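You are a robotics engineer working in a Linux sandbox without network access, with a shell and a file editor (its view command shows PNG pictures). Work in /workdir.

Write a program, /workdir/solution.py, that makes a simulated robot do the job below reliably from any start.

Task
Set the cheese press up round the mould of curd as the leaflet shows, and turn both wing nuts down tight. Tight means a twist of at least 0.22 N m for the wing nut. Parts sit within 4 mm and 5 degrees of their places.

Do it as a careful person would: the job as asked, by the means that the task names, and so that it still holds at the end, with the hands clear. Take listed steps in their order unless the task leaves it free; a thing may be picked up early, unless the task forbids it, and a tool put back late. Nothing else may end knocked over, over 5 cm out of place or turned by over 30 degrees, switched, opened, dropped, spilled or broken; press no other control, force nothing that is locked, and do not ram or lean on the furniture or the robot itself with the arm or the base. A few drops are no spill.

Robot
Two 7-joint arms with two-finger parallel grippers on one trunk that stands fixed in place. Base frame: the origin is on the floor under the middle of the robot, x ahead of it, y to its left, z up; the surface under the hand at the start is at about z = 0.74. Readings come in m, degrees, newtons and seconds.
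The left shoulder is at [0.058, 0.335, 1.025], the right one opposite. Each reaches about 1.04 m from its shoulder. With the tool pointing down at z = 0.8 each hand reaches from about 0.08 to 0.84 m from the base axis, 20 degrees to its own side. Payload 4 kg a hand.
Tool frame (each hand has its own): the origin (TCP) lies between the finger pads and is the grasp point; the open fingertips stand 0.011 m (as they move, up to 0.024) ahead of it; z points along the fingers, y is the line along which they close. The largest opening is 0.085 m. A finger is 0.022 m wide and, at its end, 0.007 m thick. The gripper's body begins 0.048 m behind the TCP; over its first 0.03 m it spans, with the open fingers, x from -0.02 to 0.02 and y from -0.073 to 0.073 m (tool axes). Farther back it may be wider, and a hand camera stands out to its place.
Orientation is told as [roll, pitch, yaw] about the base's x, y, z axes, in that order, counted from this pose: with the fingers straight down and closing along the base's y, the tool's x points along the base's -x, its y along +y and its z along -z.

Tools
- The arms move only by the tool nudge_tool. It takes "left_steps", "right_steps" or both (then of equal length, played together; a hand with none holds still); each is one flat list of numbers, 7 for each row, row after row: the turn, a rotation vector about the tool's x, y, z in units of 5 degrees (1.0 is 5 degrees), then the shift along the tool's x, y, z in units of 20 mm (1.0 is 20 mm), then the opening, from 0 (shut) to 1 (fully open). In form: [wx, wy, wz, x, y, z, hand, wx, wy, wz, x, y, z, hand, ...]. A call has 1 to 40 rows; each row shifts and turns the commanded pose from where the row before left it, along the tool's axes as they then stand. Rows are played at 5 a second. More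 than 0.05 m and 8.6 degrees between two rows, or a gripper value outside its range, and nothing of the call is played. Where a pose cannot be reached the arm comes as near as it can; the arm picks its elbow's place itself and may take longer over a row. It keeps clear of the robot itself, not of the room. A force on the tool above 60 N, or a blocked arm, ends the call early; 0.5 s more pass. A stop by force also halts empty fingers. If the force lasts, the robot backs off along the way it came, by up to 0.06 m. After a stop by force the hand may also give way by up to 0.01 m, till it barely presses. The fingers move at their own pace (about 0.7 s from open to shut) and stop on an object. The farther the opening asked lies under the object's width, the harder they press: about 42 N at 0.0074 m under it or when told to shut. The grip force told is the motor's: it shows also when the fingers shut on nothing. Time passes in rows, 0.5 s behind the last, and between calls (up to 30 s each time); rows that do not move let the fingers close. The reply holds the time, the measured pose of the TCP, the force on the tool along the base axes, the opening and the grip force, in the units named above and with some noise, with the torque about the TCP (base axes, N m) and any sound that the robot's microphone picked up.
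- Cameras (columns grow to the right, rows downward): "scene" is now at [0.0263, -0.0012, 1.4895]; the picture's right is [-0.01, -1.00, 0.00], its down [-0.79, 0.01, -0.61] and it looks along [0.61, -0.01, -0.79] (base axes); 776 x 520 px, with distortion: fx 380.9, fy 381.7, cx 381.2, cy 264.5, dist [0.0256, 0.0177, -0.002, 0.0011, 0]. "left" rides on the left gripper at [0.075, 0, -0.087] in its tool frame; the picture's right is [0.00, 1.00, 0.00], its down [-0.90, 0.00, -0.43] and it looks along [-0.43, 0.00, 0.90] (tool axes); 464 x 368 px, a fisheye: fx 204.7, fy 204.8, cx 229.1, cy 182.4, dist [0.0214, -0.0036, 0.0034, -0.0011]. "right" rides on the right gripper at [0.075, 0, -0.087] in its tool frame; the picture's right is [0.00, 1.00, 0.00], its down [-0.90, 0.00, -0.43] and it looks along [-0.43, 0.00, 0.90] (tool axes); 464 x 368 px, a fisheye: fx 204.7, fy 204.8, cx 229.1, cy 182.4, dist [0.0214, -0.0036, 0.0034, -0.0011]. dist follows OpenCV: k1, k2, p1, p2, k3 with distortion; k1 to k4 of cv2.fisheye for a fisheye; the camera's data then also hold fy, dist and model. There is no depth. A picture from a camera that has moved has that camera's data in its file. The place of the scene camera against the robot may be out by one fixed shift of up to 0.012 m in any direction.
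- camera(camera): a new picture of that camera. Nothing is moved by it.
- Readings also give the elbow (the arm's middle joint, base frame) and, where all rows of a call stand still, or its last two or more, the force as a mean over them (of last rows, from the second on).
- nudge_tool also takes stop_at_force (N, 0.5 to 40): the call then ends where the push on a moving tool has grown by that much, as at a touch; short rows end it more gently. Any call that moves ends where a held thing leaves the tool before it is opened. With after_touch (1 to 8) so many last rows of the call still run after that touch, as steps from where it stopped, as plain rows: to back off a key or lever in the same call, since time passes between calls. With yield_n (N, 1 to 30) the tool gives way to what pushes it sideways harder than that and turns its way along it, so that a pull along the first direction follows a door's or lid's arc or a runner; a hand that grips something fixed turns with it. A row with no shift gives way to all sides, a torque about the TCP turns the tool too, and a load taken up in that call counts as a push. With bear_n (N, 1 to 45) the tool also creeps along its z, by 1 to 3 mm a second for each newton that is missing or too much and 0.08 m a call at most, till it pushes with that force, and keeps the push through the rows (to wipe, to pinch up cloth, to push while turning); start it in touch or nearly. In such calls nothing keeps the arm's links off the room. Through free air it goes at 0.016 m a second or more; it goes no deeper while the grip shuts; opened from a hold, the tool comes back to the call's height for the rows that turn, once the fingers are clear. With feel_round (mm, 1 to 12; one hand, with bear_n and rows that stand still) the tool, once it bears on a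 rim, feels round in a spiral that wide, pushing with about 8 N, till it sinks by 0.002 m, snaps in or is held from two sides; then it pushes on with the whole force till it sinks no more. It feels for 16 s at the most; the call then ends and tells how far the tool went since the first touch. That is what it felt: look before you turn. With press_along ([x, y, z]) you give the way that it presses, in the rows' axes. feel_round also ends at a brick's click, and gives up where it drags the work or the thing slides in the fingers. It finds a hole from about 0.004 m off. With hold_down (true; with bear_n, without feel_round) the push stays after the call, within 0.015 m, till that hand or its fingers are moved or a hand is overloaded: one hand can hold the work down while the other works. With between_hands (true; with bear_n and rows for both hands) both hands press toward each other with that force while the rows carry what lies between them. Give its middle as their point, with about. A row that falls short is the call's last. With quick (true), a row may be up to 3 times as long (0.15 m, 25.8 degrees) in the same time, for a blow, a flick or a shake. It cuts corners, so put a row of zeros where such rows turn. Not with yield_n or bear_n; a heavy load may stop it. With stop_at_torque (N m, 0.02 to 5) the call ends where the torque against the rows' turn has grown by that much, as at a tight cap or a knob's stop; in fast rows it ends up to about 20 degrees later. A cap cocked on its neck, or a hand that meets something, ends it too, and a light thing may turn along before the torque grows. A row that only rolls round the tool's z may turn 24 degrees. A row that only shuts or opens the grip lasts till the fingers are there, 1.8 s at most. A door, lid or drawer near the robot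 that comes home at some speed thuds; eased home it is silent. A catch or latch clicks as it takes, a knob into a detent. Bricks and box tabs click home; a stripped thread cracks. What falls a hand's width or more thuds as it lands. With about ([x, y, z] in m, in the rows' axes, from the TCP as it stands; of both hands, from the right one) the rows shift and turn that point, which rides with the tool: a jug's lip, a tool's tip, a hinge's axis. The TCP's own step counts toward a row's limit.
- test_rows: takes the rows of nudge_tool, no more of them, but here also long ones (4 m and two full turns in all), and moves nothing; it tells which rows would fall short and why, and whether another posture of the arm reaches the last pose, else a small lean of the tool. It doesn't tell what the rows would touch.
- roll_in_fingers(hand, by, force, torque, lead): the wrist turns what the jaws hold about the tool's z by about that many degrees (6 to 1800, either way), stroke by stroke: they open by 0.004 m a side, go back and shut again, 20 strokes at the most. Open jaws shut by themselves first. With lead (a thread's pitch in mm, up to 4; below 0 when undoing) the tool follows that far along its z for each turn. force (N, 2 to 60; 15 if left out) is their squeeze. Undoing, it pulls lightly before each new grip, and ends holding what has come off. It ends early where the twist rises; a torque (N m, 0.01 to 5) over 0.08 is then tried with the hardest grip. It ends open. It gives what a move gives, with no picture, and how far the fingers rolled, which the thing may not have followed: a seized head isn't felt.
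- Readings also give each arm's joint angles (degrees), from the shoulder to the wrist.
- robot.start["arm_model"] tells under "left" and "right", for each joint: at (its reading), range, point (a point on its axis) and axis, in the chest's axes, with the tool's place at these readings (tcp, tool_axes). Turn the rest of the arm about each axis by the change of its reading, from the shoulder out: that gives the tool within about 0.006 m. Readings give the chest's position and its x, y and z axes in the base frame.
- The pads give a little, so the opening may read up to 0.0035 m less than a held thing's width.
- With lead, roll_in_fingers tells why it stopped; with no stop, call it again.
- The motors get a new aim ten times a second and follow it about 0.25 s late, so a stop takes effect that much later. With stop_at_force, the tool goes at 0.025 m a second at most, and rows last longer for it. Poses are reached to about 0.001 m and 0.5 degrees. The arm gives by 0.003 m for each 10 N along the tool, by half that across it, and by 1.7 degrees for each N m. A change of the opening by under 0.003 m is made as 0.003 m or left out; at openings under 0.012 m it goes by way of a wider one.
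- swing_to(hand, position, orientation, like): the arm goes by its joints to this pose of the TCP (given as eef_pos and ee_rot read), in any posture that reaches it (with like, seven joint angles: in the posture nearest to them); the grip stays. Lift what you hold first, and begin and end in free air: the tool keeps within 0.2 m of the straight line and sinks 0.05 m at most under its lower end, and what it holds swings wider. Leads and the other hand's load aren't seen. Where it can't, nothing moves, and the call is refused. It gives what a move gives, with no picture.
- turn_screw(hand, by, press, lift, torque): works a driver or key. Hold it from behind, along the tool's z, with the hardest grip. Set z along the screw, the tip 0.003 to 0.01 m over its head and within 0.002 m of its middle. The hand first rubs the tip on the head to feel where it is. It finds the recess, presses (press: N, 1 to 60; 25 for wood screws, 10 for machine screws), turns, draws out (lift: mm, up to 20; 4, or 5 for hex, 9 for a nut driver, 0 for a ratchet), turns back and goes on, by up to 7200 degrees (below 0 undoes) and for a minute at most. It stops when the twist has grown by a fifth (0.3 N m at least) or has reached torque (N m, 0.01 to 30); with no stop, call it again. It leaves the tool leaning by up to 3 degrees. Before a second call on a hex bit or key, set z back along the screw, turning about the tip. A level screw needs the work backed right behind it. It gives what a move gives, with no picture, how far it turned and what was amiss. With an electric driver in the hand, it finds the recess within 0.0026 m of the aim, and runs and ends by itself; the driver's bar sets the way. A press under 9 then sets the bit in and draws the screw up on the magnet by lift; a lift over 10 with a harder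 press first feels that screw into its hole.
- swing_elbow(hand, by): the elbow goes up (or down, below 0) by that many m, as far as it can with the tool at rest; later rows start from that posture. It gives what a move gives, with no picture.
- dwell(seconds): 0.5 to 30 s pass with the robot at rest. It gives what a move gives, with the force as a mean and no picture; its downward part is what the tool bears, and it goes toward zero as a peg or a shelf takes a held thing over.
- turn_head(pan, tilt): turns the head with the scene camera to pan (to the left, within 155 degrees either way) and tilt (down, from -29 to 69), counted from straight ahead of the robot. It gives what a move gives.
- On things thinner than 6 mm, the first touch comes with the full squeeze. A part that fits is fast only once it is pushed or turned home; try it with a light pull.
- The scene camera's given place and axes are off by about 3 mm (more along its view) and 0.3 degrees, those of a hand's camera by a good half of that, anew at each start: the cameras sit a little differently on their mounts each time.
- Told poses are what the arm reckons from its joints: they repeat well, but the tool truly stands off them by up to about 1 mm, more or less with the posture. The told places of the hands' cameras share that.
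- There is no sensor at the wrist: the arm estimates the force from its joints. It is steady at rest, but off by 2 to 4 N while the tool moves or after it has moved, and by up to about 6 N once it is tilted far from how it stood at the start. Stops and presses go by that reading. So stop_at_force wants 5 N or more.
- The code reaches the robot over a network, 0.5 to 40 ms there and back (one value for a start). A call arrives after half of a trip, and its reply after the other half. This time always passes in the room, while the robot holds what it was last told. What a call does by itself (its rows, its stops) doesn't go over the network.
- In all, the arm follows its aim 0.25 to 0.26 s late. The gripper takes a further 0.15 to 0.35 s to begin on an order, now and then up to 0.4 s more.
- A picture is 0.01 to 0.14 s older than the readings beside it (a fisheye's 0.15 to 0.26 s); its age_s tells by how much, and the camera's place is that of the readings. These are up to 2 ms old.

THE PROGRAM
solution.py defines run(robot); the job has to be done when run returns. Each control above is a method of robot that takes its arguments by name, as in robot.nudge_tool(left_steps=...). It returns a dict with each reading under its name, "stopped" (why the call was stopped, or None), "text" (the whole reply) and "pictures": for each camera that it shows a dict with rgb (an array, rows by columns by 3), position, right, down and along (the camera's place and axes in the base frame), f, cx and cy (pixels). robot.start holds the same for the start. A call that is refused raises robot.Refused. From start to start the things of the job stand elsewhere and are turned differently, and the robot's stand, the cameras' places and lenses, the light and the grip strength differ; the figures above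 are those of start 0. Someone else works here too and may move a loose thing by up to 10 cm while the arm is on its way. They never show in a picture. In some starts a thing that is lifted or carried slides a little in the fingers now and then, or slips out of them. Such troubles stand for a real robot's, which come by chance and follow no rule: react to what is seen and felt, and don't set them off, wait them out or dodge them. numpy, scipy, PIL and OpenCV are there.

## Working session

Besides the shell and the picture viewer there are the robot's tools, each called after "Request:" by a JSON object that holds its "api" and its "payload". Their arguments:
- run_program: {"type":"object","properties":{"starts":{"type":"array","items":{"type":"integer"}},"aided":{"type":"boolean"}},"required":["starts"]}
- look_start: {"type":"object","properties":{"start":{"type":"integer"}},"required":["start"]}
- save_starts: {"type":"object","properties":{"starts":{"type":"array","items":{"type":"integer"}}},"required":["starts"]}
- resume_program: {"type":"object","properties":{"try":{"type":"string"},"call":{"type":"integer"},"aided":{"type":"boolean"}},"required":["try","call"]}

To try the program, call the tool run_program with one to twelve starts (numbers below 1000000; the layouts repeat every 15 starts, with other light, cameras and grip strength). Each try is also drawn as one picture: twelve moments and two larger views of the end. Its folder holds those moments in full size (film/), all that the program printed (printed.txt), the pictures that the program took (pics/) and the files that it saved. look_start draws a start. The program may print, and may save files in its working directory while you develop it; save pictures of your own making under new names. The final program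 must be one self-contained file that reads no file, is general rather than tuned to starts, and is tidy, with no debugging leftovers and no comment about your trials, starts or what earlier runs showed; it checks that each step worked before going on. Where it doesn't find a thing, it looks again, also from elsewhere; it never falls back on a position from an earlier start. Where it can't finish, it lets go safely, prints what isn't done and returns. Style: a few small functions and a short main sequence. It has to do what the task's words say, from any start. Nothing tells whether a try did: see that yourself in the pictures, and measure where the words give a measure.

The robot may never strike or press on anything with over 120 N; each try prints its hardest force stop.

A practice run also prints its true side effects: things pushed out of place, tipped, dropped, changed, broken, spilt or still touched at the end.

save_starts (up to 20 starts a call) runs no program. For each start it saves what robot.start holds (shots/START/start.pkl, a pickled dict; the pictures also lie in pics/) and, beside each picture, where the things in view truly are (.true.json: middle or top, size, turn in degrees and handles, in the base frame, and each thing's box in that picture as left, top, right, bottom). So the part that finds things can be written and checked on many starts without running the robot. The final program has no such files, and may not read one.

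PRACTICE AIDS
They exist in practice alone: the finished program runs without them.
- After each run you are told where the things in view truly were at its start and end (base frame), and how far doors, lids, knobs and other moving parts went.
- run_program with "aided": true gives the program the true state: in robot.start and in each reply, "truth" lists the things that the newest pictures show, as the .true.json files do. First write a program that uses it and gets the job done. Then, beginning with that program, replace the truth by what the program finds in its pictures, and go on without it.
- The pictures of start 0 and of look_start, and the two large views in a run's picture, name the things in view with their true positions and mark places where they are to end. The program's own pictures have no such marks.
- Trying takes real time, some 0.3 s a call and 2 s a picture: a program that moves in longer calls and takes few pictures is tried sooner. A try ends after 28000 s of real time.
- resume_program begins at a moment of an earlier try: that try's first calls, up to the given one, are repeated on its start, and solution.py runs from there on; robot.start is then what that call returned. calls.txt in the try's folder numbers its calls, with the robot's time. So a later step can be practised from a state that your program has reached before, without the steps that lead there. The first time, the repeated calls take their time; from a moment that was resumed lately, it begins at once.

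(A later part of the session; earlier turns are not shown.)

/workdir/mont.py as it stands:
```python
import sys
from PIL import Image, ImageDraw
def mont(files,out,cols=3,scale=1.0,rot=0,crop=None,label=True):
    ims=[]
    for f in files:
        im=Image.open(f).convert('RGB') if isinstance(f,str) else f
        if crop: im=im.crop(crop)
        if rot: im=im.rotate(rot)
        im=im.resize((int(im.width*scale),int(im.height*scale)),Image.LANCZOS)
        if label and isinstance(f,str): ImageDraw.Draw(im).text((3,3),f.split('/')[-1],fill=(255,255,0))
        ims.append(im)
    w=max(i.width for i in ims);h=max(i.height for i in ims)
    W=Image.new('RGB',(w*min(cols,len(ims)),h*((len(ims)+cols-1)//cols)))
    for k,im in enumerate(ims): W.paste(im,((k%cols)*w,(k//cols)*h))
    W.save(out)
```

Request:
{"api": "run_program", "payload": {"starts": [140,141,142,143,144,145,146,147,148,150,151,153]}}

```text
start 140: the program ran to its end; ended at 424 s after 204 calls; force stops 0; side effects: none; picture: runs/047_start140/film.png
truly, at the start (base frame, m): whey dish middle [0.773, 0.215, 0.75], turned -82.0 degrees; cheese mould middle [0.78, -0.393, 0.77], turned 16.0 degrees; yellow pressing disc middle [0.627, 0.149, 0.755], turned -81.0 degrees; red pusher block middle [0.638, -0.278, 0.758], turned 158.0 degrees; wooden pressing bar middle [0.514, 0.222, 0.749], turned 87.0 degrees; metal top bar middle [0.544, -0.342, 0.745], turned 108.0 degrees; spring middle [0.639, 0.311, 0.756], turned -144.0 degrees; brass collar middle [0.634, 0.254, 0.744], turned 64.0 degrees; spring middle [0.761, -0.3, 0.756], turned 29.0 degrees; brass collar middle [0.606, -0.492, 0.744], turned -48.0 degrees; wing nut middle [0.845, 0.02, 0.748], turned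 -70.0 degrees; wing nut middle [0.645, -0.379, 0.748], turned 79.0 degrees; cheese press base middle [0.71, -0.05, 0.838], turned -90.0 degrees
truly, at the end (base frame, m): whey dish middle [0.709, -0.049, 0.78], turned -175.0 degrees; cheese mould middle [0.709, -0.05, 0.804], turned 104.0 degrees; yellow pressing disc middle [0.71, -0.05, 0.823], turned -126.0 degrees; red pusher block middle [0.664, -0.147, 0.788], turned 152.0 degrees; wooden pressing bar middle [0.514, 0.222, 0.749], turned 87.0 degrees; metal top bar middle [0.544, -0.342, 0.745], turned 108.0 degrees; spring middle [0.639, 0.311, 0.756], turned -144.0 degrees; brass collar middle [0.634, 0.254, 0.744], turned 64.0 degrees; spring middle [0.761, -0.3, 0.756], turned 29.0 degrees; brass collar middle [0.606, -0.492, 0.744], turned -48.0 degrees; wing nut middle [0.845, 0.02, 0.748], turned -70.0 degrees; wing nut middle [0.645, -0.379, 0.748], turned 79.0 degrees
Trying again: the right arm was stopped (right hand): the held thing left the tool.
Stopped because no pusher block is to be seen. Not done: placing the pusher block, placing the wooden bar, placing the spring, placing the spring, placing the metal bar, placing the brass collar, placing the brass collar, placing the wing nut, placing the wing nut, tightening the wing nuts.

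start 141: the program ran to its end; ended at 1572 s after 868 calls; force stops 0; side effects: none; picture: runs/047_start141/film.png
truly, at the start (base frame, m): whey dish middle [0.645, 0.166, 0.75], turned -179.0 degrees; cheese mould middle [0.492, -0.27, 0.77], turned -47.0 degrees; yellow pressing disc middle [0.399, 0.238, 0.755], turned -40.0 degrees; red pusher block middle [0.781, -0.289, 0.758], turned 132.0 degrees; wooden pressing bar middle [0.348, 0.031, 0.749], turned 116.0 degrees; metal top bar middle [0.348, -0.281, 0.745], turned -68.0 degrees; spring middle [0.549, 0.259, 0.756], turned -52.0 degrees; brass collar middle [0.484, 0.128, 0.744], turned -63.0 degrees; spring middle [0.602, -0.304, 0.756], turned 1.0 degrees; brass collar middle [0.694, -0.145, 0.744], turned -152.0 degrees; wing nut middle [0.504, 0.384, 0.748], turned -146.0 degrees; wing nut middle [0.477, -0.412, 0.748], turned 110.0 degrees; cheese press base middle [0.51, -0.05, 0.838], turned -90.0 degrees
truly, at the end (base frame, m): whey dish middle [0.511, -0.05, 0.78], turned 31.0 degrees; cheese mould middle [0.51, -0.049, 0.803], turned 119.0 degrees; yellow pressing disc middle [0.51, -0.049, 0.822], turned -116.0 degrees; red pusher block middle [0.51, -0.048, 0.835], turned 84.0 degrees; wooden pressing bar middle [0.511, -0.049, 0.862], turned 89.0 degrees; metal top bar middle [0.511, -0.05, 0.908], turned -91.0 degrees; spring middle [0.511, 0.037, 0.887], turned 146.0 degrees; brass collar middle [0.512, 0.038, 0.918], turned 56.0 degrees; spring middle [0.509, -0.136, 0.886], turned 151.0 degrees; brass collar middle [0.51, -0.138, 0.917], turned 85.0 degrees; wing nut middle [0.512, 0.038, 0.933], turned 59.0 degrees; wing nut middle [0.509, -0.138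, 0.932], turned 172.0 degrees
The press is set up and both wing nuts are tight.

start 142: the program ran to its end; ended at 1588 s after 920 calls; force stops 0; side effects: none; picture: runs/047_start142/film.png
truly, at the start (base frame, m): whey dish middle [0.647, 0.118, 0.75], turned 155.0 degrees; cheese mould middle [0.784, -0.281, 0.77], turned 103.0 degrees; yellow pressing disc middle [0.413, 0.187, 0.755], turned -5.0 degrees; red pusher block middle [0.428, -0.285, 0.758], turned 73.0 degrees; wooden pressing bar middle [0.399, 0.007, 0.749], turned -100.0 degrees; metal top bar middle [0.632, -0.509, 0.745], turned -169.0 degrees; spring middle [0.679, -0.077, 0.756], turned 94.0 degrees; brass collar middle [0.54, 0.32, 0.744], turned 66.0 degrees; spring middle [0.773, -0.175, 0.756], turned -14.0 degrees; brass collar middle [0.609, -0.274, 0.744], turned 78.0 degrees; wing nut middle [0.729, 0.242, 0.748], turned -39.0 degrees; wing nut middle [0.568, -0.36, 0.748], turned -107.0 degrees; cheese press base middle [0.56, -0.1, 0.838], turned -90.0 degrees
truly, at the end (base frame, m): whey dish middle [0.561, -0.098, 0.78], turned 22.0 degrees; cheese mould middle [0.561, -0.098, 0.803], turned -165.0 degrees; yellow pressing disc middle [0.561, -0.098, 0.822], turned 114.0 degrees; red pusher block middle [0.561, -0.099, 0.835], turned -93.0 degrees; wooden pressing bar middle [0.561, -0.098, 0.862], turned -91.0 degrees; metal top bar middle [0.561, -0.1, 0.908], turned -90.0 degrees; spring middle [0.56, -0.188, 0.886], turned -176.0 degrees; brass collar middle [0.562, -0.011, 0.918], turned -127.0 degrees; spring middle [0.561, -0.01, 0.887], turned 31.0 degrees; brass collar middle [0.56, -0.187, 0.917], turned 88.0 degrees; wing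 nut middle [0.561, -0.011, 0.933], turned 59.0 degrees; wing nut middle [0.56, -0.187, 0.932], turned 175.0 degrees
The press is set up and both wing nuts are tight.

start 143: the program ran to its end; ended at 1616 s after 943 calls; force stops 0; side effects: none; picture: runs/047_start143/film.png
truly, at the start (base frame, m): whey dish middle [0.637, 0.15, 0.75], turned -1.0 degrees; cheese mould middle [0.746, -0.195, 0.77], turned -2.0 degrees; yellow pressing disc middle [0.477, 0.149, 0.755], turned -40.0 degrees; red pusher block middle [0.495, -0.309, 0.758], turned 8.0 degrees; wooden pressing bar middle [0.364, 0.114, 0.749], turned -89.0 degrees; metal top bar middle [0.357, -0.224, 0.745], turned 90.0 degrees; spring middle [0.542, 0.245, 0.756], turned 175.0 degrees; brass collar middle [0.681, 0.269, 0.744], turned 23.0 degrees; spring middle [0.417, -0.308, 0.756], turned -98.0 degrees; brass collar middle [0.658, -0.421, 0.744], turned -70.0 degrees; wing nut middle [0.527, 0.335, 0.748], turned 108.0 degrees; wing nut middle [0.824, -0.419, 0.748], turned -138.0 degrees; cheese press base middle [0.56, -0.1, 0.838], turned -90.0 degrees
truly, at the end (base frame, m): whey dish middle [0.561, -0.099, 0.78], turned -149.0 degrees; cheese mould middle [0.561, -0.099, 0.803], turned 90.0 degrees; yellow pressing disc middle [0.56, -0.099, 0.822], turned 66.0 degrees; red pusher block middle [0.56, -0.099, 0.835], turned 8.0 degrees; wooden pressing bar middle [0.56, -0.099, 0.862], turned -90.0 degrees; metal top bar middle [0.561, -0.1, 0.908], turned -90.0 degrees; spring middle [0.56, -0.188, 0.886], turned 23.0 degrees; brass collar middle [0.562, -0.012, 0.918], turned -143.0 degrees; spring middle [0.561, -0.012, 0.887], turned 84.0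 degrees; brass collar middle [0.561, -0.188, 0.917], turned 91.0 degrees; wing nut middle [0.561, -0.012, 0.933], turned 60.0 degrees; wing nut middle [0.56, -0.188, 0.932], turned -180.0 degrees
The press is set up and both wing nuts are tight.

start 144: the program ran to its end; ended at 1794 s after 1037 calls; force stops 0; side effects: none; picture: runs/047_start144/film.png
truly, at the start (base frame, m): whey dish middle [0.789, 0.318, 0.75], turned -157.0 degrees; cheese mould middle [0.869, -0.1, 0.77], turned -138.0 degrees; yellow pressing disc middle [0.575, 0.411, 0.755], turned 14.0 degrees; red pusher block middle [0.494, 0.018, 0.758], turned 60.0 degrees; wooden pressing bar middle [0.484, 0.211, 0.749], turned 107.0 degrees; metal top bar middle [0.571, -0.148, 0.745], turned -86.0 degrees; spring middle [0.715, 0.472, 0.756], turned -118.0 degrees; brass collar middle [0.654, 0.283, 0.744], turned -66.0 degrees; spring middle [0.606, -0.301, 0.756], turned 127.0 degrees; brass collar middle [0.722, -0.093, 0.744], turned 78.0 degrees; wing nut middle [0.467, 0.518, 0.748], turned -59.0 degrees; wing nut middle [0.726, -0.25, 0.748], turned -99.0 degrees; cheese press base middle [0.66, 0.1, 0.838], turned -90.0 degrees
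truly, at the end (base frame, m): whey dish middle [0.661, 0.1, 0.78], turned 116.0 degrees; cheese mould middle [0.661, 0.099, 0.803], turned -146.0 degrees; yellow pressing disc middle [0.66, 0.099, 0.822], turned -61.0 degrees; red pusher block middle [0.66, 0.099, 0.835], turned -45.0 degrees; wooden pressing bar middle [0.659, 0.099, 0.862], turned 90.0 degrees; metal top bar middle [0.659, 0.099, 0.908], turned -90.0 degrees; spring middle [0.661, 0.188, 0.886], turned 76.0 degrees; brass collar middle [0.66, 0.187, 0.917], turned -101.0 degrees; spring middle [0.658, 0.011, 0.887], turned -87.0 degrees; brass collar middle [0.659, 0.012, 0.918], turned -18.0 degrees; wing nut middle [0.66, 0.188, 0.932], turned -23.0 degrees; wing nut middle [0.659, 0.012, 0.933], turned 92.0 degrees
Trying again: the right arm was stopped in row 1 (right hand): the held thing left the tool.
Trying again: the fingers missed the pressing disc.
Trying again: the left arm was stopped in row 4 (left hand): the held thing left the tool.
Trying again: the left arm was stopped in row 6 (left hand): the held thing left the tool.
The press is set up and both wing nuts are tight.

start 145: the program ran to its end; ended at 1756 s after 1019 calls; force stops 0; side effects: none; picture: runs/047_start145/film.png
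truly, at the start (base frame, m): whey dish middle [0.73, 0.401, 0.75], turned -92.0 degrees; cheese mould middle [0.455, -0.418, 0.77], turned -152.0 degrees; yellow pressing disc middle [0.632, 0.145, 0.755], turned -86.0 degrees; red pusher block middle [0.656, -0.396, 0.758], turned -98.0 degrees; wooden pressing bar middle [0.596, 0.328, 0.749], turned -72.0 degrees; metal top bar middle [0.452, -0.146, 0.745], turned -107.0 degrees; spring middle [0.826, 0.09, 0.756], turned -166.0 degrees; brass collar middle [0.812, -0.049, 0.744], turned 104.0 degrees; spring middle [0.631, -0.311, 0.756], turned -119.0 degrees; brass collar middle [0.724, -0.288, 0.744], turned 120.0 degrees; wing nut middle [0.508, 0.291, 0.748], turned 123.0 degrees; wing nut middle [0.631, -0.227, 0.748], turned 10.0 degrees; cheese press base middle [0.61, -0.05, 0.838], turned -90.0 degrees
truly, at the end (base frame, m): whey dish middle [0.611, -0.048, 0.78], turned 180.0 degrees; cheese mould middle [0.61, -0.048, 0.803], turned 29.0 degrees; yellow pressing disc middle [0.611, -0.049, 0.822], turned 10.0 degrees; red pusher block middle [0.611, -0.049, 0.835], turned -22.0 degrees; wooden pressing bar middle [0.61, -0.05, 0.862], turned -90.0 degrees; metal top bar middle [0.611, -0.05, 0.908], turned -90.0 degrees; spring middle [0.611, -0.137, 0.886], turned 63.0 degrees; brass collar middle [0.61, 0.038, 0.918], turned -161.0 degrees; spring middle [0.611, 0.04, 0.887], turned 160.0 degrees; brass collar middle [0.611, -0.137, 0.917], turned 150.0 degrees; wing nut middle [0.61, 0.039, 0.933], turned 61.0 degrees; wing nut middle [0.61, -0.137, 0.932], turned 156.0 degrees
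truly, parts that move: goods wagon rear wheel turns from 0 (shut) to 360 (open) degrees: -0 at the start, -0 to -0 on the way, -0 at the end; milk wagon rear wheel turns from 0 (shut) to 360 (open) degrees: -0 at the start, -0 to -0 on the way, -0 at the end
Trying again: the left arm was stopped in row 5 (left hand): the held thing left the tool.
Trying again: the right arm was stopped in row 5 (right hand): the held thing left the tool.
Trying again: the left arm was stopped in row 3 (left hand): the held thing left the tool.
The press is set up and both wing nuts are tight.

start 146: the program ran to its end; ended at 1586 s after 879 calls; force stops 0; side effects: none; picture: runs/047_start146/film.png
truly, at the start (base frame, m): whey dish middle [0.625, 0.237, 0.75], turned -95.0 degrees; cheese mould middle [0.663, -0.197, 0.77], turned -76.0 degrees; yellow pressing disc middle [0.471, 0.185, 0.755], turned -103.0 degrees; red pusher block middle [0.429, -0.068, 0.758], turned -133.0 degrees; wooden pressing bar middle [0.355, 0.145, 0.749], turned -86.0 degrees; metal top bar middle [0.432, -0.225, 0.745], turned 85.0 degrees; spring middle [0.35, 0.337, 0.756], turned 87.0 degrees; brass collar middle [0.65, 0.436, 0.744], turned -138.0 degrees; spring middle [0.685, -0.037, 0.756], turned 79.0 degrees; brass collar middle [0.513, -0.381, 0.744], turned -62.0 degrees; wing nut middle [0.468, 0.342, 0.748], turned -139.0 degrees; wing nut middle [0.553, -0.279, 0.748], turned 18.0 degrees; cheese press base middle [0.56, 0.0, 0.838], turned -90.0 degrees; leaflet middle [0.837, 0.4, 0.873], turned -90.0 degrees
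truly, at the end (base frame, m): whey dish middle [0.561, 0.0, 0.779], turned 102.0 degrees; cheese mould middle [0.56, 0.0, 0.803], turned 14.0 degrees; yellow pressing disc middle [0.56, 0.0, 0.822], turned -115.0 degrees; red pusher block middle [0.56, 0.0, 0.835], turned -147.0 degrees; wooden pressing bar middle [0.56, 0.0, 0.862], turned -91.0 degrees; metal top bar middle [0.561, 0.001, 0.908], turned -91.0 degrees; spring middle [0.562, 0.088, 0.887], turned -136.0 degrees; brass collar middle [0.56, -0.088, 0.917], turned 27.0 degrees; spring middle [0.558, -0.089, 0.886], turned -43.0 degrees; brass collar middle [0.562, 0.087, 0.918], turned 125.0 degrees; wing nut middle [0.561, 0.088, 0.933], turned 8.0 degrees; wing nut middle [0.559, -0.088, 0.932], turned 147.0 degrees
The press is set up and both wing nuts are tight.

start 147: the program ran to its end; ended at 1733 s after 911 calls; force stops 0; side effects: none; picture: runs/047_start147/film.png
truly, at the start (base frame, m): whey dish middle [0.777, 0.31, 0.75], turned -61.0 degrees; cheese mould middle [0.811, -0.19, 0.77], turned -80.0 degrees; yellow pressing disc middle [0.606, 0.28, 0.755], turned -84.0 degrees; red pusher block middle [0.521, -0.222, 0.758], turned 33.0 degrees; wooden pressing bar middle [0.504, 0.222, 0.749], turned -87.0 degrees; metal top bar middle [0.515, -0.052, 0.745], turned -84.0 degrees; spring middle [0.576, 0.124, 0.756], turned 47.0 degrees; brass collar middle [0.794, 0.481, 0.744], turned -180.0 degrees; spring middle [0.598, -0.109, 0.756], turned 139.0 degrees; brass collar middle [0.624, -0.287, 0.744], turned -12.0 degrees; wing nut middle [0.612, 0.423, 0.748], turned 55.0 degrees; wing nut middle [0.513, -0.366, 0.748], turned 77.0 degrees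; cheese press base middle [0.71, 0.05, 0.838], turned -90.0 degrees
truly, at the end (base frame, m): whey dish middle [0.71, 0.051, 0.779], turned -152.0 degrees; cheese mould middle [0.71, 0.05, 0.803], turned -1.0 degrees; yellow pressing disc middle [0.709, 0.05, 0.822], turned -143.0 degrees; red pusher block middle [0.709, 0.049, 0.835], turned 94.0 degrees; wooden pressing bar middle [0.71, 0.049, 0.862], turned -90.0 degrees; metal top bar middle [0.71, 0.051, 0.908], turned -90.0 degrees; spring middle [0.71, -0.037, 0.887], turned -73.0 degrees; brass collar middle [0.71, -0.038, 0.918], turned 63.0 degrees; spring middle [0.709, 0.137, 0.886], turned 51.0 degrees; brass collar middle [0.709, 0.138, 0.916], turned 73.0 degrees; wing nut middle [0.71, 0.138, 0.932], turned 118.0 degrees; wing nut middle [0.711, -0.038, 0.933], turned -27.0 degrees
Trying again: the fingers missed the spring.
The press is set up and both wing nuts are tight.

start 148: the program ran to its end; ended at 1660 s after 942 calls; force stops 0; side effects: none; picture: runs/047_start148/film.png
truly, at the start (base frame, m): whey dish middle [0.516, 0.112, 0.75], turned -18.0 degrees; cheese mould middle [0.742, -0.503, 0.77], turned 121.0 degrees; yellow pressing disc middle [0.411, 0.287, 0.755], turned -74.0 degrees; red pusher block middle [0.838, -0.16, 0.758], turned -119.0 degrees; wooden pressing bar middle [0.369, 0.017, 0.749], turned -72.0 degrees; metal top bar middle [0.401, -0.286, 0.745], turned -99.0 degrees; spring middle [0.69, 0.271, 0.756], turned -66.0 degrees; brass collar middle [0.726, -0.052, 0.744], turned -59.0 degrees; spring middle [0.533, -0.531, 0.756], turned 119.0 degrees; brass collar middle [0.62, -0.437, 0.744], turned 96.0 degrees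; wing nut middle [0.535, 0.256, 0.748], turned -95.0 degrees; wing nut middle [0.603, -0.508, 0.748], turned 172.0 degrees; cheese press base middle [0.56, -0.1, 0.838], turned -90.0 degrees
truly, at the end (base frame, m): whey dish middle [0.556, -0.096, 0.779], turned -18.0 degrees; cheese mould middle [0.555, -0.096, 0.803], turned -149.0 degrees; yellow pressing disc middle [0.555, -0.097, 0.822], turned -166.0 degrees; red pusher block middle [0.555, -0.097, 0.835], turned -121.0 degrees; wooden pressing bar middle [0.556, -0.097, 0.862], turned -91.0 degrees; metal top bar middle [0.556, -0.097, 0.908], turned 88.0 degrees; spring middle [0.553, -0.185, 0.886], turned 158.0 degrees; brass collar middle [0.554, -0.185, 0.917], turned -31.0 degrees; spring middle [0.559, -0.01, 0.887], turned -59.0 degrees; brass collar middle [0.559, -0.01, 0.918], turned -99.0 degrees; wing nut middle [0.554, -0.185, 0.932], turned -69.0 degrees; wing nut middle [0.558, -0.01, 0.933], turned 91.0 degrees
The press is set up and both wing nuts are tight.

start 150: the program ran to its end; ended at 1494 s after 965 calls; force stops 0; side effects: none; picture: runs/047_start150/film.png
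truly, at the start (base frame, m): whey dish middle [0.64, 0.204, 0.75], turned 88.0 degrees; cheese mould middle [0.749, -0.221, 0.77], turned -160.0 degrees; yellow pressing disc middle [0.461, 0.346, 0.755], turned -84.0 degrees; red pusher block middle [0.783, -0.086, 0.758], turned 134.0 degrees; wooden pressing bar middle [0.432, 0.169, 0.749], turned -89.0 degrees; metal top bar middle [0.478, -0.106, 0.745], turned -92.0 degrees; spring middle [0.747, 0.24, 0.756], turned 60.0 degrees; brass collar middle [0.636, 0.324, 0.744], turned -44.0 degrees; spring middle [0.768, -0.434, 0.756], turned 33.0 degrees; brass collar middle [0.544, -0.189, 0.744], turned -26.0 degrees; wing nut middle [0.733, 0.324, 0.748], turned -125.0 degrees; wing nut middle [0.586, -0.414, 0.748], turned 43.0 degrees; cheese press base middle [0.61, 0.0, 0.838], turned -90.0 degrees
truly, at the end (base frame, m): whey dish middle [0.611, 0.001, 0.78], turned -75.0 degrees; cheese mould middle [0.613, 0.002, 0.804], turned -67.0 degrees; yellow pressing disc middle [0.614, 0.002, 0.823], turned -170.0 degrees; red pusher block middle [0.905, -0.057, 0.761], turned -75.0 degrees; wooden pressing bar middle [0.432, 0.169, 0.749], turned -89.0 degrees; metal top bar middle [0.478, -0.106, 0.745], turned -92.0 degrees; spring middle [0.747, 0.24, 0.756], turned 60.0 degrees; brass collar middle [0.636, 0.324, 0.744], turned -44.0 degrees; spring middle [0.768, -0.434, 0.756], turned 33.0 degrees; brass collar middle [0.544, -0.189, 0.744], turned -26.0 degrees; wing nut middle [0.733, 0.324, 0.748], turned -125.0 degrees; wing nut middle [0.586, -0.414, 0.748], turned 43.0 degrees
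Trying again: the right arm was stopped in row 6 (right hand): the held thing left the tool.
Trying again: the pusher block does not go into its place.
Trying again: the pusher block does not go into its place.
Trying again: the pusher block does not go into its place.
Trying again: the pusher block does not go into its place.
Trying again: the pusher block does not go into its place.
Trying again: the pusher block does not go into its place.
Trying again: the right arm was stopped in row 10 (right hand): the held thing left the tool.
Trying again: the pusher block does not go into its place.
Stopped because the pusher block does not go into its place. Not done: placing the pusher block, placing the wooden bar, placing the spring, placing the spring, placing the metal bar, placing the brass collar, placing the brass collar, placing the wing nut, placing the wing nut, tightening the wing nuts.

start 151: the program ran to its end; ended at 1752 s after 1017 calls; force stops 0; side effects: none; picture: runs/047_start151/film.png
truly, at the start (base frame, m): whey dish middle [0.681, 0.247, 0.75], turned -96.0 degrees; cheese mould middle [0.536, -0.422, 0.77], turned 97.0 degrees; yellow pressing disc middle [0.534, 0.212, 0.755], turned -87.0 degrees; red pusher block middle [0.475, 0.107, 0.758], turned 143.0 degrees; wooden pressing bar middle [0.417, 0.268, 0.749], turned 101.0 degrees; metal top bar middle [0.576, -0.25, 0.745], turned 31.0 degrees; spring middle [0.583, 0.342, 0.756], turned 96.0 degrees; brass collar middle [0.729, 0.368, 0.744], turned 63.0 degrees; spring middle [0.852, -0.248, 0.756], turned 172.0 degrees; brass collar middle [0.713, -0.176, 0.744], turned -139.0 degrees; wing nut middle [0.662, 0.353, 0.748], turned 155.0 degrees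; wing nut middle [0.64, -0.435, 0.748], turned -61.0 degrees; cheese press base middle [0.61, 0.0, 0.838], turned -90.0 degrees
truly, at the end (base frame, m): whey dish middle [0.611, 0.001, 0.78], turned 116.0 degrees; cheese mould middle [0.61, 0.001, 0.803], turned -82.0 degrees; yellow pressing disc middle [0.61, 0.001, 0.822], turned -147.0 degrees; red pusher block middle [0.61, 0.002, 0.835], turned 16.0 degrees; wooden pressing bar middle [0.612, 0.001, 0.862], turned -90.0 degrees; metal top bar middle [0.612, 0.0, 0.908], turned 90.0 degrees; spring middle [0.611, -0.088, 0.886], turned -70.0 degrees; brass collar middle [0.611, -0.088, 0.917], turned -73.0 degrees; spring middle [0.612, 0.088, 0.887], turned -92.0 degrees; brass collar middle [0.612, 0.088, 0.918], turned -110.0 degrees; wing nut middle [0.611, 0.088, 0.933], turned 60.0 degrees; wing nut middle [0.61, -0.088, 0.932], turned 123.0 degrees
Trying again: the fingers missed the spring.
The press is set up and both wing nuts are tight.

start 153: the program ran to its end; ended at 1914 s after 1072 calls; force stops 0; side effects: none; picture: runs/047_start153/film.png
truly, at the start (base frame, m): whey dish middle [0.684, 0.205, 0.75], turned -100.0 degrees; cheese mould middle [0.691, -0.277, 0.77], turned 119.0 degrees; yellow pressing disc middle [0.521, 0.328, 0.755], turned 79.0 degrees; red pusher block middle [0.811, -0.303, 0.758], turned -19.0 degrees; wooden pressing bar middle [0.416, 0.238, 0.749], turned -103.0 degrees; metal top bar middle [0.438, -0.277, 0.745], turned 79.0 degrees; spring middle [0.54, 0.245, 0.756], turned -116.0 degrees; brass collar middle [0.705, 0.354, 0.744], turned -4.0 degrees; spring middle [0.41, 0.002, 0.756], turned 118.0 degrees;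 brass collar middle [0.547, -0.179, 0.744], turned 79.0 degrees; wing nut middle [0.623, 0.416, 0.748], turned 96.0 degrees; wing nut middle [0.838, -0.042, 0.748], turned 41.0 degrees; cheese press base middle [0.61, 0.0, 0.838], turned -90.0 degrees
truly, at the end (base frame, m): whey dish middle [0.612, 0.002, 0.78], turned 112.0 degrees; cheese mould middle [0.61, 0.002, 0.803], turned -149.0 degrees; yellow pressing disc middle [0.611, 0.003, 0.822], turned 4.0 degrees; red pusher block middle [0.611, 0.003, 0.835], turned -46.0 degrees; wooden pressing bar middle [0.611, 0.001, 0.862], turned 90.0 degrees; metal top bar middle [0.611, 0.0, 0.908], turned -90.0 degrees; spring middle [0.612, -0.088, 0.886], turned 76.0 degrees; brass collar middle [0.612, -0.087, 0.917], turned -176.0 degrees; spring middle [0.611, 0.088, 0.887], turned 110.0 degrees; brass collar middle [0.611, 0.089, 0.918], turned 80.0 degrees; wing nut middle [0.611, -0.087, 0.932], turned 16.0 degrees; wing nut middle [0.61, 0.089, 0.933], turned 65.0 degrees
Trying again: the right arm was stopped in row 3 (right hand): the held thing left the tool.
Trying again: the left arm was stopped in row 3 (left hand): the held thing left the tool.
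Trying again: the left arm was stopped in row 3 (left hand): the held thing left the tool.
The press is set up and both wing nuts are tight.
```

```bash
cd /workdir; cmp solution.py sol_047.py && echo same; ls runs/047_start140/pics | grep png | sort -n | tail -16 | tr '\n' ' '; echo; ls runs/047_start150/pics | grep png | sort -n | sed -n 18,34p | tr '\n' ' '; python - <<'E'
import glob
from mont import mont
key=lambda f:int(f.split('/')[-1].split('_')[0])
A=[f for f in sorted(glob.glob('/workdir/runs/047_start140/pics/*.png'),key=key) if 'scene' not in f]
B=[f for f in sorted(glob.glob('/workdir/runs/047_start150/pics/*.png'),key=key) if 'scene' not in f]
mont(A[-9:-8]+A[-7:-6]+A[-5:-4]+A[-3:-2]+B[16:24],'/workdir/pics/m.png',4,scale=0.85)
E
```

```text
same
124_left.png 128_left.png 140_left.png 149_right.png 164_scene.png 169_left.png 178_right.png 183_scene.png 188_left.png 197_right.png 201_scene.png 206_left.png 215_right.png 219_scene.png 224_left.png 233_right.png 
138_left.png 149_left.png 152_left.png 165_left.png 174_right.png 187_right.png 193_right.png 203_right.png 206_right.png 221_right.png 224_right.png 239_right.png 242_right.png 257_right.png 260_right.png 284_scene.png 288_left.png 
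```

View /workdir/pics/m.png

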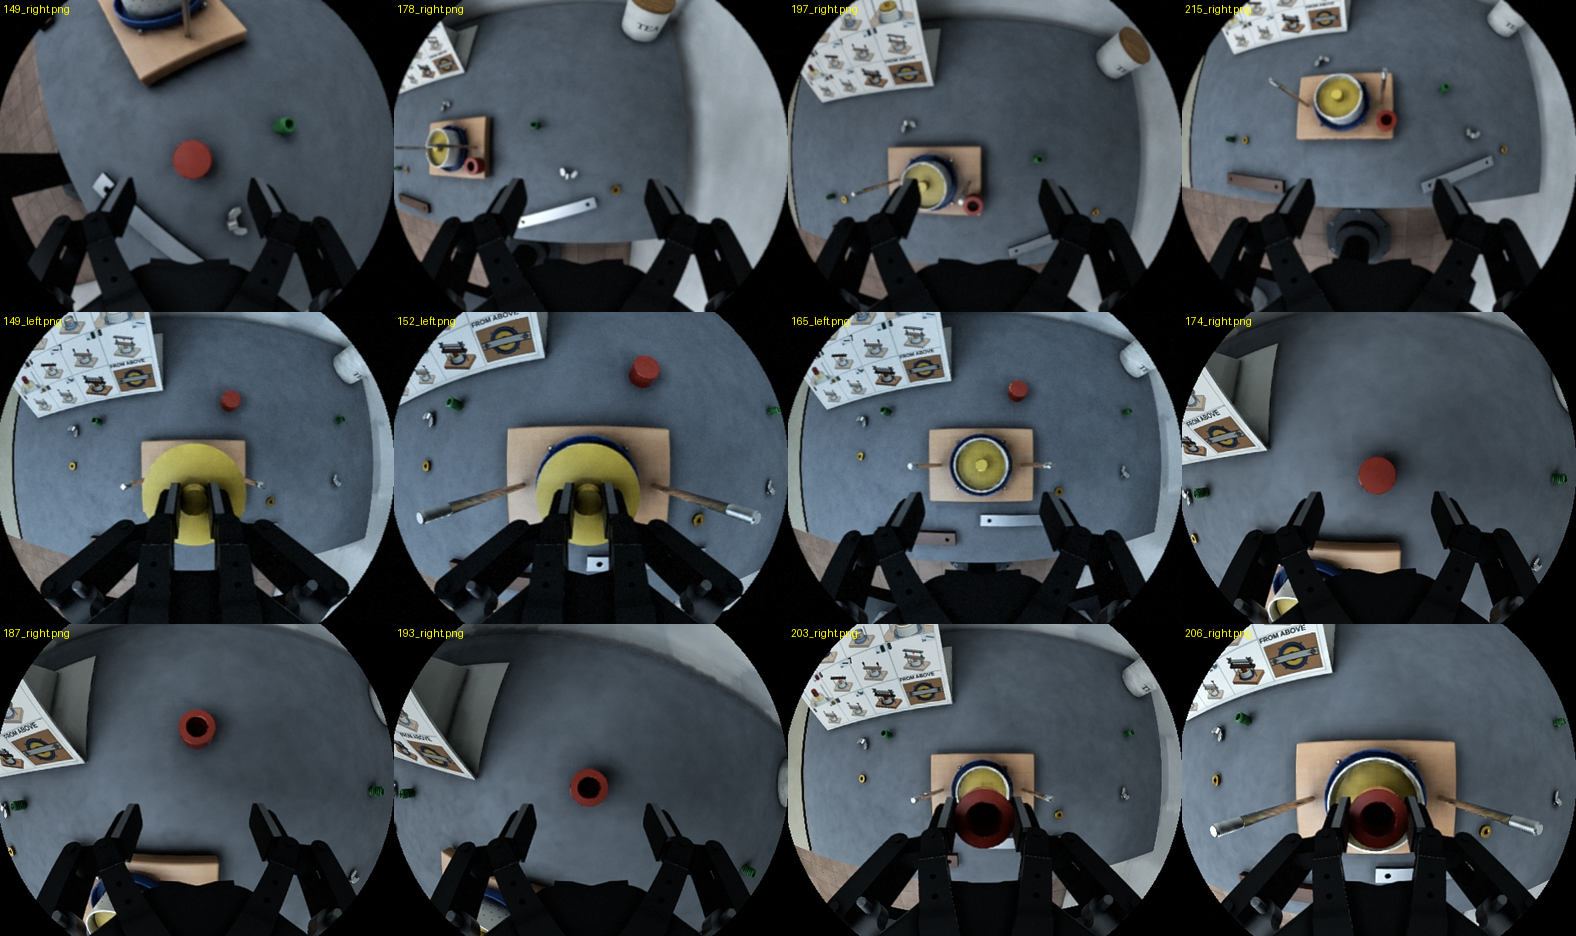

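```bash
cd /workdir && cmp solution.py sol_047.py && wc -l solution.py src/*.py && cat src/a_head.py src/b_arm.py
```

```text
  1362 solution.py
    81 src/a_head.py
   221 src/b_arm.py
    76 src/c0_outline.py
   194 src/c_parts.py
   178 src/d_view.py
   128 src/e_find.py
   139 src/f_bench.py
   200 src/g_work.py
   145 src/h_nuts.py
   102 src/x_aided.py
    11 src/x_bar.py
    88 src/x_debug.py
    14 src/x_feel.py
    37 src/x_jump.py
    25 src/x_lib.py
    34 src/x_nut.py
    17 src/x_press.py
    18 src/x_probe.py
     6 src/x_survey.py
    26 src/x_t132.py
    27 src/x_test.py
    32 src/x_tight.py
  3161 total
"""Sets the cheese press up round the mould and turns both wing nuts down tight."""
from contextlib import suppress
from copy import copy
from dataclasses import dataclass, replace
from functools import cached_property
from itertools import cycle, product

import cv2
import numpy as np
from scipy import ndimage
from scipy.optimize import least_squares
from scipy.spatial.transform import Rotation

TABLE = 0.74
BOARD = TABLE + 0.030
ROD_TIP = TABLE + 0.196
ROD_SPAN = 0.088
TRAVEL = TABLE + 0.29
LOW_WAYS = TABLE + np.array([0.055, 0.09, 0.15])
SIDE_ROOM = 0.62
UP = np.array([0.0, 0.0, 1.0])


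class Trouble(Exception):
    """A step did not work, and may be tried again."""


class Lost(Exception):
    """The job cannot be finished."""


# ---------------------------------------------------------------- geometry

def unit(v):
    return v / np.linalg.norm(v, axis=-1, keepdims=True)


def wrap(degrees):
    return (degrees + 180) % 360 - 180


def level(azimuth):
    a = np.radians(azimuth)
    return np.stack([np.cos(a), np.sin(a), 0 * a], -1)


def azimuth_of(v):
    return np.degrees(np.arctan2(v[1], v[0]))


def pose(position=(0, 0, 0), yaw=0.0, pitch=0.0):
    cy, sy, cp, sp = (f(np.radians(a)) for a in (yaw, pitch) for f in (np.cos, np.sin))
    return np.array([[cy * cp, -sy, cy * sp, position[0]],
                     [sy * cp, cy, sy * sp, position[1]],
                     [-sp, 0, cp, position[2]],
                     [0, 0, 0, 1]])


def tool_pose(position, heading, tilt):
    """The fingers point down and lean by tilt towards heading; they close level, across it."""
    return pose(position, heading + 180, tilt + 180)


def shifted(frame, by):
    return pose(by) @ frame


def moved(frame, change):
    """A frame shifted and turned by six numbers, in its own axes."""
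    step = pose(change[:3])
    step[:3, :3] = Rotation.from_rotvec(change[3:]).as_matrix()
    return frame @ step


def apply(frame, points):
    return np.asarray(points) @ frame[:3, :3].T + frame[:3, 3]


def fingertip(opening):
    """How far the fingertips stand ahead of the TCP."""
    return np.sqrt(0.0575 ** 2 - (opening / 2 - 0.0055) ** 2) - 0.033


# ---------------------------------------------------------------- arms

UPPER_ARM, FOREARM, HAND = 0.4208, 0.3144, 0.3095
DOWN = np.diag([-1.0, 1.0, -1.0])
OPEN = 0.085
SWIVELS = np.radians(np.arange(-60, 61, 10))


def euler_zyz(m):
    return np.degrees([np.arctan2(m[:, 1, 2], m[:, 0, 2]), np.arccos(np.clip(m[:, 2, 2], -1, 1)),
                       np.arctan2(m[:, 2, 1], -m[:, 2, 0])]).T


def beyond(value, limit, scale):
    return (np.maximum(value - limit, 0) / scale) ** 2


class Arm:
    """One arm: its kinematics, its last readings and the pose that it was last told."""

    def __init__(self, robot, name):
        self.robot, self.name = robot, name
        self.side = 1 if name == 'left' else -1
        self.shoulder = np.array([0.058, 0.335 * self.side, 1.025])
        self.read(robot.start)
        self.aim, self.opening, self.parked, self.failed_grips, self.knocks = self.pose, OPEN, False, [], 0
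        self.mount_error = mount_error_of(robot.start['pictures'][name], self.pose)

    def read(self, reply):
        self.pose = pose(reply[self.name + '_eef_pos'])
        self.pose[:3, :3] = Rotation.from_euler('xyz', reply[self.name + '_ee_rot'], degrees=True).as_matrix() @ DOWN
        self.joints = np.array(reply[self.name + '_joint angles'])
        self.width, self.squeeze = reply[self.name + '_grip_width'], reply[self.name + '_grip_force']
        self.force = np.array(reply[self.name + '_force'])
        self.moment = np.array(reply[self.name + '_moment'])
        if reply['stopped'] or 'out of reach' in reply['text']:
            self.aim = self.pose
        return reply['stopped']

    def complain(self, stopped):
        """A stop that was not asked for is trouble; but an arm does not go on running into things."""
        self.knocks += 'left the tool' not in stopped
        raise (Lost if self.knocks > 2 else Trouble)(f'the {self.name} arm was {stopped.split(";")[0]}')

    def wrist(self, tool):
        return tool[:3, 3] - HAND * tool[:3, 2] - self.shoulder

    def postures(self, tool):
        """Joint angles and elbow places, one for each swivel of the elbow."""
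        wrist = self.wrist(tool)
        reach = np.clip(np.linalg.norm(wrist), 0.2, UPPER_ARM + FOREARM - 0.001)
        out = unit(wrist)
        up = unit(UP - out * out[2])
        along = (reach ** 2 + UPPER_ARM ** 2 - FOREARM ** 2) / (2 * reach)
        elbow = along * out + np.sqrt(UPPER_ARM ** 2 - along ** 2) * (
            np.outer(np.cos(SWIVELS), up) + np.outer(np.sin(SWIVELS), self.side * np.cross(up, out)))
        upper, fore = unit(elbow), unit(reach * out - elbow)
        hinge = unit(np.cross(upper, fore))
        first, second = (np.stack([np.cross(hinge, link), hinge, link], -1) for link in (upper, fore))
        bend = np.degrees(np.arccos(np.sum(upper * fore, -1)))
        hand = second.transpose(0, 2, 1) @ tool[:3, :3] @ np.diag([-1, -1, 1])
        signs = [-self.side, 1, self.side, 1, self.side, 1, self.side]
        return np.column_stack([euler_zyz(first), bend, euler_zyz(hand)]) * signs, elbow + self.shoulder

    def best_posture(self, tool):
        """The easiest posture for a tool pose, and how awkward it is (0 is easy)."""
        (j, elbow), reach = self.postures(tool), np.linalg.norm(self.wrist(tool))
        cost = ((SWIVELS / 0.52) ** 2 + beyond(35, j[:, 5], 10) + beyond(j[:, 5], 100, 5)
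                + beyond(abs(j[:, 6]), 110, 15) + beyond(abs(j[:, 4]), 100, 15) + beyond(15, j[:, 1], 8)
                + beyond(j[:, 3], 125, 5) + beyond(abs(j[:, 0]), 80, 20)
                + beyond(elbow[:, 1] * self.side, 0.42, 0.03) + beyond(-tool[1, 3] * self.side, 0.15, 0.03)
                + beyond(reach, 0.70, 0.008) + beyond(reach, 0.725, 0.0004))
        return j[cost.argmin()], cost.min()

    def forward(self, j):
        s = self.side
        upper = Rotation.from_euler('ZYZ', [-s * j[0], j[1], s * j[2]], degrees=True)
        fore = upper * Rotation.from_euler('y', j[3], degrees=True)
        hand = fore * Rotation.from_euler('ZYZ', [s * j[4], j[5], s * j[6] + 180], degrees=True)
        links = UPPER_ARM * upper.apply(UP) + FOREARM * fore.apply(UP) + HAND * hand.apply(UP)
        return moved(pose(self.shoulder + links), np.r_[0, 0, 0, hand.as_rotvec()])

    def lifted(self, tool, height=TRAVEL):
        """The tool raised to a height, set upright and drawn in as far as the wrist and the arm's reach need."""
        tool = shifted(tool, UP * max(0.0, height - tool[2, 3]))
        while abs(tool[2, 0]) > 0.1 and self.best_posture(tool)[0][5] > 108:
            tool = tool @ pose(pitch=-3 * np.sign(tool[2, 0]))
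        while np.linalg.norm(self.wrist(tool)) > 0.71:
            tool = shifted(tool, -0.005 * level(azimuth_of(self.wrist(tool))))
        return tool

    def coordinates(self, tool):
        """Position, heading and tilt, the heading counted on from the line of the arm."""
        line = azimuth_of(tool[:3, 3] - self.shoulder)
        heading = line + wrap(azimuth_of(tool[:3, 1]) + 90 - line)
        return np.r_[tool[:3, 3], heading, np.degrees(np.arctan2(tool[:3, 2] @ level(heading), -tool[2, 2]))]

    def route(self, start, end, height, depth=4):
        """Splits a joint move between two (coordinates, joints) until it stays near the straight line."""
        middle, joints = (start[0] + end[0]) / 2, (start[1] + end[1]) / 2
        tool = self.lifted(tool_pose(middle[:3], *middle[3:]), height)
        off = self.forward(joints) - tool
        near = np.linalg.norm(off[:, 3]) < (height - TABLE) / 5 and off[2, 3] > -0.015
        if not depth or (near and np.linalg.norm(off[2, :3]) < 0.11):
            return [end]
        j = self.postures(tool)[0]
        j = np.vstack([j, wrap(j * [1, -1, 1, 1, 1, 1, 1] + [180, 0, 180, 0, 0, 0, 0])])
        j = np.vstack([j, wrap(j * [1, 1, 1, 1, 1, -1, 1] + [0, 0, 0, 0, 180, 0, 180])])
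        cost = np.sum((j - joints) ** 2, 1) + 1e5 * ((abs(j[:, 5]) > 115) | (abs(j).max(1) > 173))
        half = np.r_[tool[:3, 3], middle[3:]], j[cost.argmin()]
        return self.route(start, half, height, depth - 1) + self.route(half, end, height, depth - 1)

    def swing(self, tool, joints):
        turn = Rotation.from_matrix(tool[:3, :3] @ DOWN).as_euler('xyz', degrees=True)
        try:
            reply = self.robot.swing_to(hand=self.name, position=tool[:3, 3].tolist(), orientation=turn.tolist(),
                                        like=joints.tolist())
        except self.robot.Refused:
            return self.move(tool)
        self.aim = tool
        if stopped := self.read(reply):
            self.complain(stopped)

    def rise(self, height=TRAVEL):
        """Goes straight up to a height, slowly at first."""
        if self.aim[2, 3] < min(ROD_TIP + 0.03, height - 0.02):
            self.move(shifted(self.aim, UP * 0.04), step=0.015)
        if self.aim[2, 3] < height - 0.02:
            self.move(self.lifted(self.aim, height))

    def passes(self, stops, obstacles):
        """Whether the hand stays clear on its way through some (coordinates, joints)."""
        joints = [self.joints] + [joints for _, joints in stops]
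        tools = [self.forward(j) for a, b in zip(joints, joints[1:]) for j in np.linspace(a, b, 6)]
        return all(tool[2, 3] > TABLE + 0.035 and crowding(tool, 0.06, obstacles) < 0.1 for tool in tools)

    def travel(self, tool, obstacles=None):
        """Goes up, over and down to a pose: at travel height, or as low as given obstacles allow."""
        self.parked = False
        for height in [TRAVEL] if obstacles is None else [*LOW_WAYS, TRAVEL]:
            self.rise(height)
            over = self.lifted(tool, height)
            start = self.coordinates(self.aim), self.joints
            stops = self.route(start, (self.coordinates(over), self.best_posture(over)[0]), height)
            if height == TRAVEL or self.passes(stops, obstacles):
                break
        for place, joints in stops:
            self.swing(tool_pose(place[:3], *place[3:]), joints)
        self.move(tool, step=0.025)

    def park(self):
        if not self.parked:
            self.travel(tool_pose([0.36, 0.42 * self.side, TRAVEL], 15 * self.side, 0))
            self.parked = True

    def play(self, rows, **stops):
        steps = {self.name + '_steps': [float(v) for row in rows for v in [*row, self.opening / OPEN]]}
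        return self.read(self.robot.nudge_tool(**steps, **stops))

    def move(self, tool, step=0.04, **stops):
        """Goes straight to a pose. Tells whether it was stopped, which is trouble unless a stop was asked for."""
        axes, shift = self.aim[:3, :3], tool[:3, 3] - self.aim[:3, 3]
        spin = Rotation.from_matrix(axes.T @ tool[:3, :3]).as_rotvec(degrees=True)
        count = int(np.clip(np.ceil(max(np.linalg.norm(shift) / step, np.linalg.norm(spin) / 8)), 1, 40))
        turned = Rotation.from_rotvec(np.outer(np.arange(count) / count, spin), degrees=True)
        self.aim = tool
        stopped = self.play([np.r_[spin / 5, s / 0.02] / count for s in turned.inv().apply(axes.T @ shift)], **stops)
        if stopped and not stops:
            self.complain(stopped)
        return stopped

    def roll(self, degrees, step, **stops):
        """Turns about the tool's z; tells whether it was stopped."""
        count = int(np.clip(np.ceil(abs(degrees) / step), 1, 40))
        self.aim = self.aim @ pose(yaw=degrees)
        return self.play([[0, 0, degrees / count / 5, 0, 0, 0]] * count, **stops)

    def settle(self, tool):
        """Goes to a pose and takes out what the joints leave over."""
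        self.move(tool, step=0.015)
        for _ in range(3):
            shift = tool[:3, 3] - self.pose[:3, 3]
            turn = Rotation.from_matrix(self.pose[:3, :3].T @ tool[:3, :3]).as_rotvec()
            if np.linalg.norm(shift[:2]) < 0.0003 and np.linalg.norm(turn) < 0.004:
                break
            self.move(shifted(moved(self.aim, np.r_[0, 0, 0, 0.8 * turn]), 0.8 * shift))

    def lower(self, height):
        """Goes gently down to a height or to a touch, which it feels for twice. Gives how far short it ends."""
        end, touch = shifted(self.aim, UP * (height - self.pose[2, 3])), np.inf
        while self.move(end, step=0.002, stop_at_force=6) and self.pose[2, 3] < touch - 0.002:
            touch = self.pose[2, 3]
        return self.pose[2, 3] - height

    def feel_round(self):
        """Bears down lightly and feels round in a small spiral, until what is held sinks."""
        self.play(np.zeros((2, 6)), bear_n=9, feel_round=3, press_along=(-self.pose[2, :3]).tolist())
        self.aim = self.pose

    def grip(self, opening):
        self.opening = opening
        self.play([np.zeros(6)])

    def has(self, kind):
        return self.opening == 0 and self.width > 0.001 and abs(self.width - kind.width) < kind.leeway

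    def is_empty(self):
        if self.opening == 0:
            self.grip(0)
        return self.opening > 0 or self.width < 0.0015

    def rest(self):
        self.read(self.robot.dwell(seconds=0.6))

    def look(self):
        self.rest()
        view = View(self.robot.camera(camera=self.name)['pictures'][self.name], self.pose, self.mount_error)
        view.hide_hand(self.width)
        return view
```

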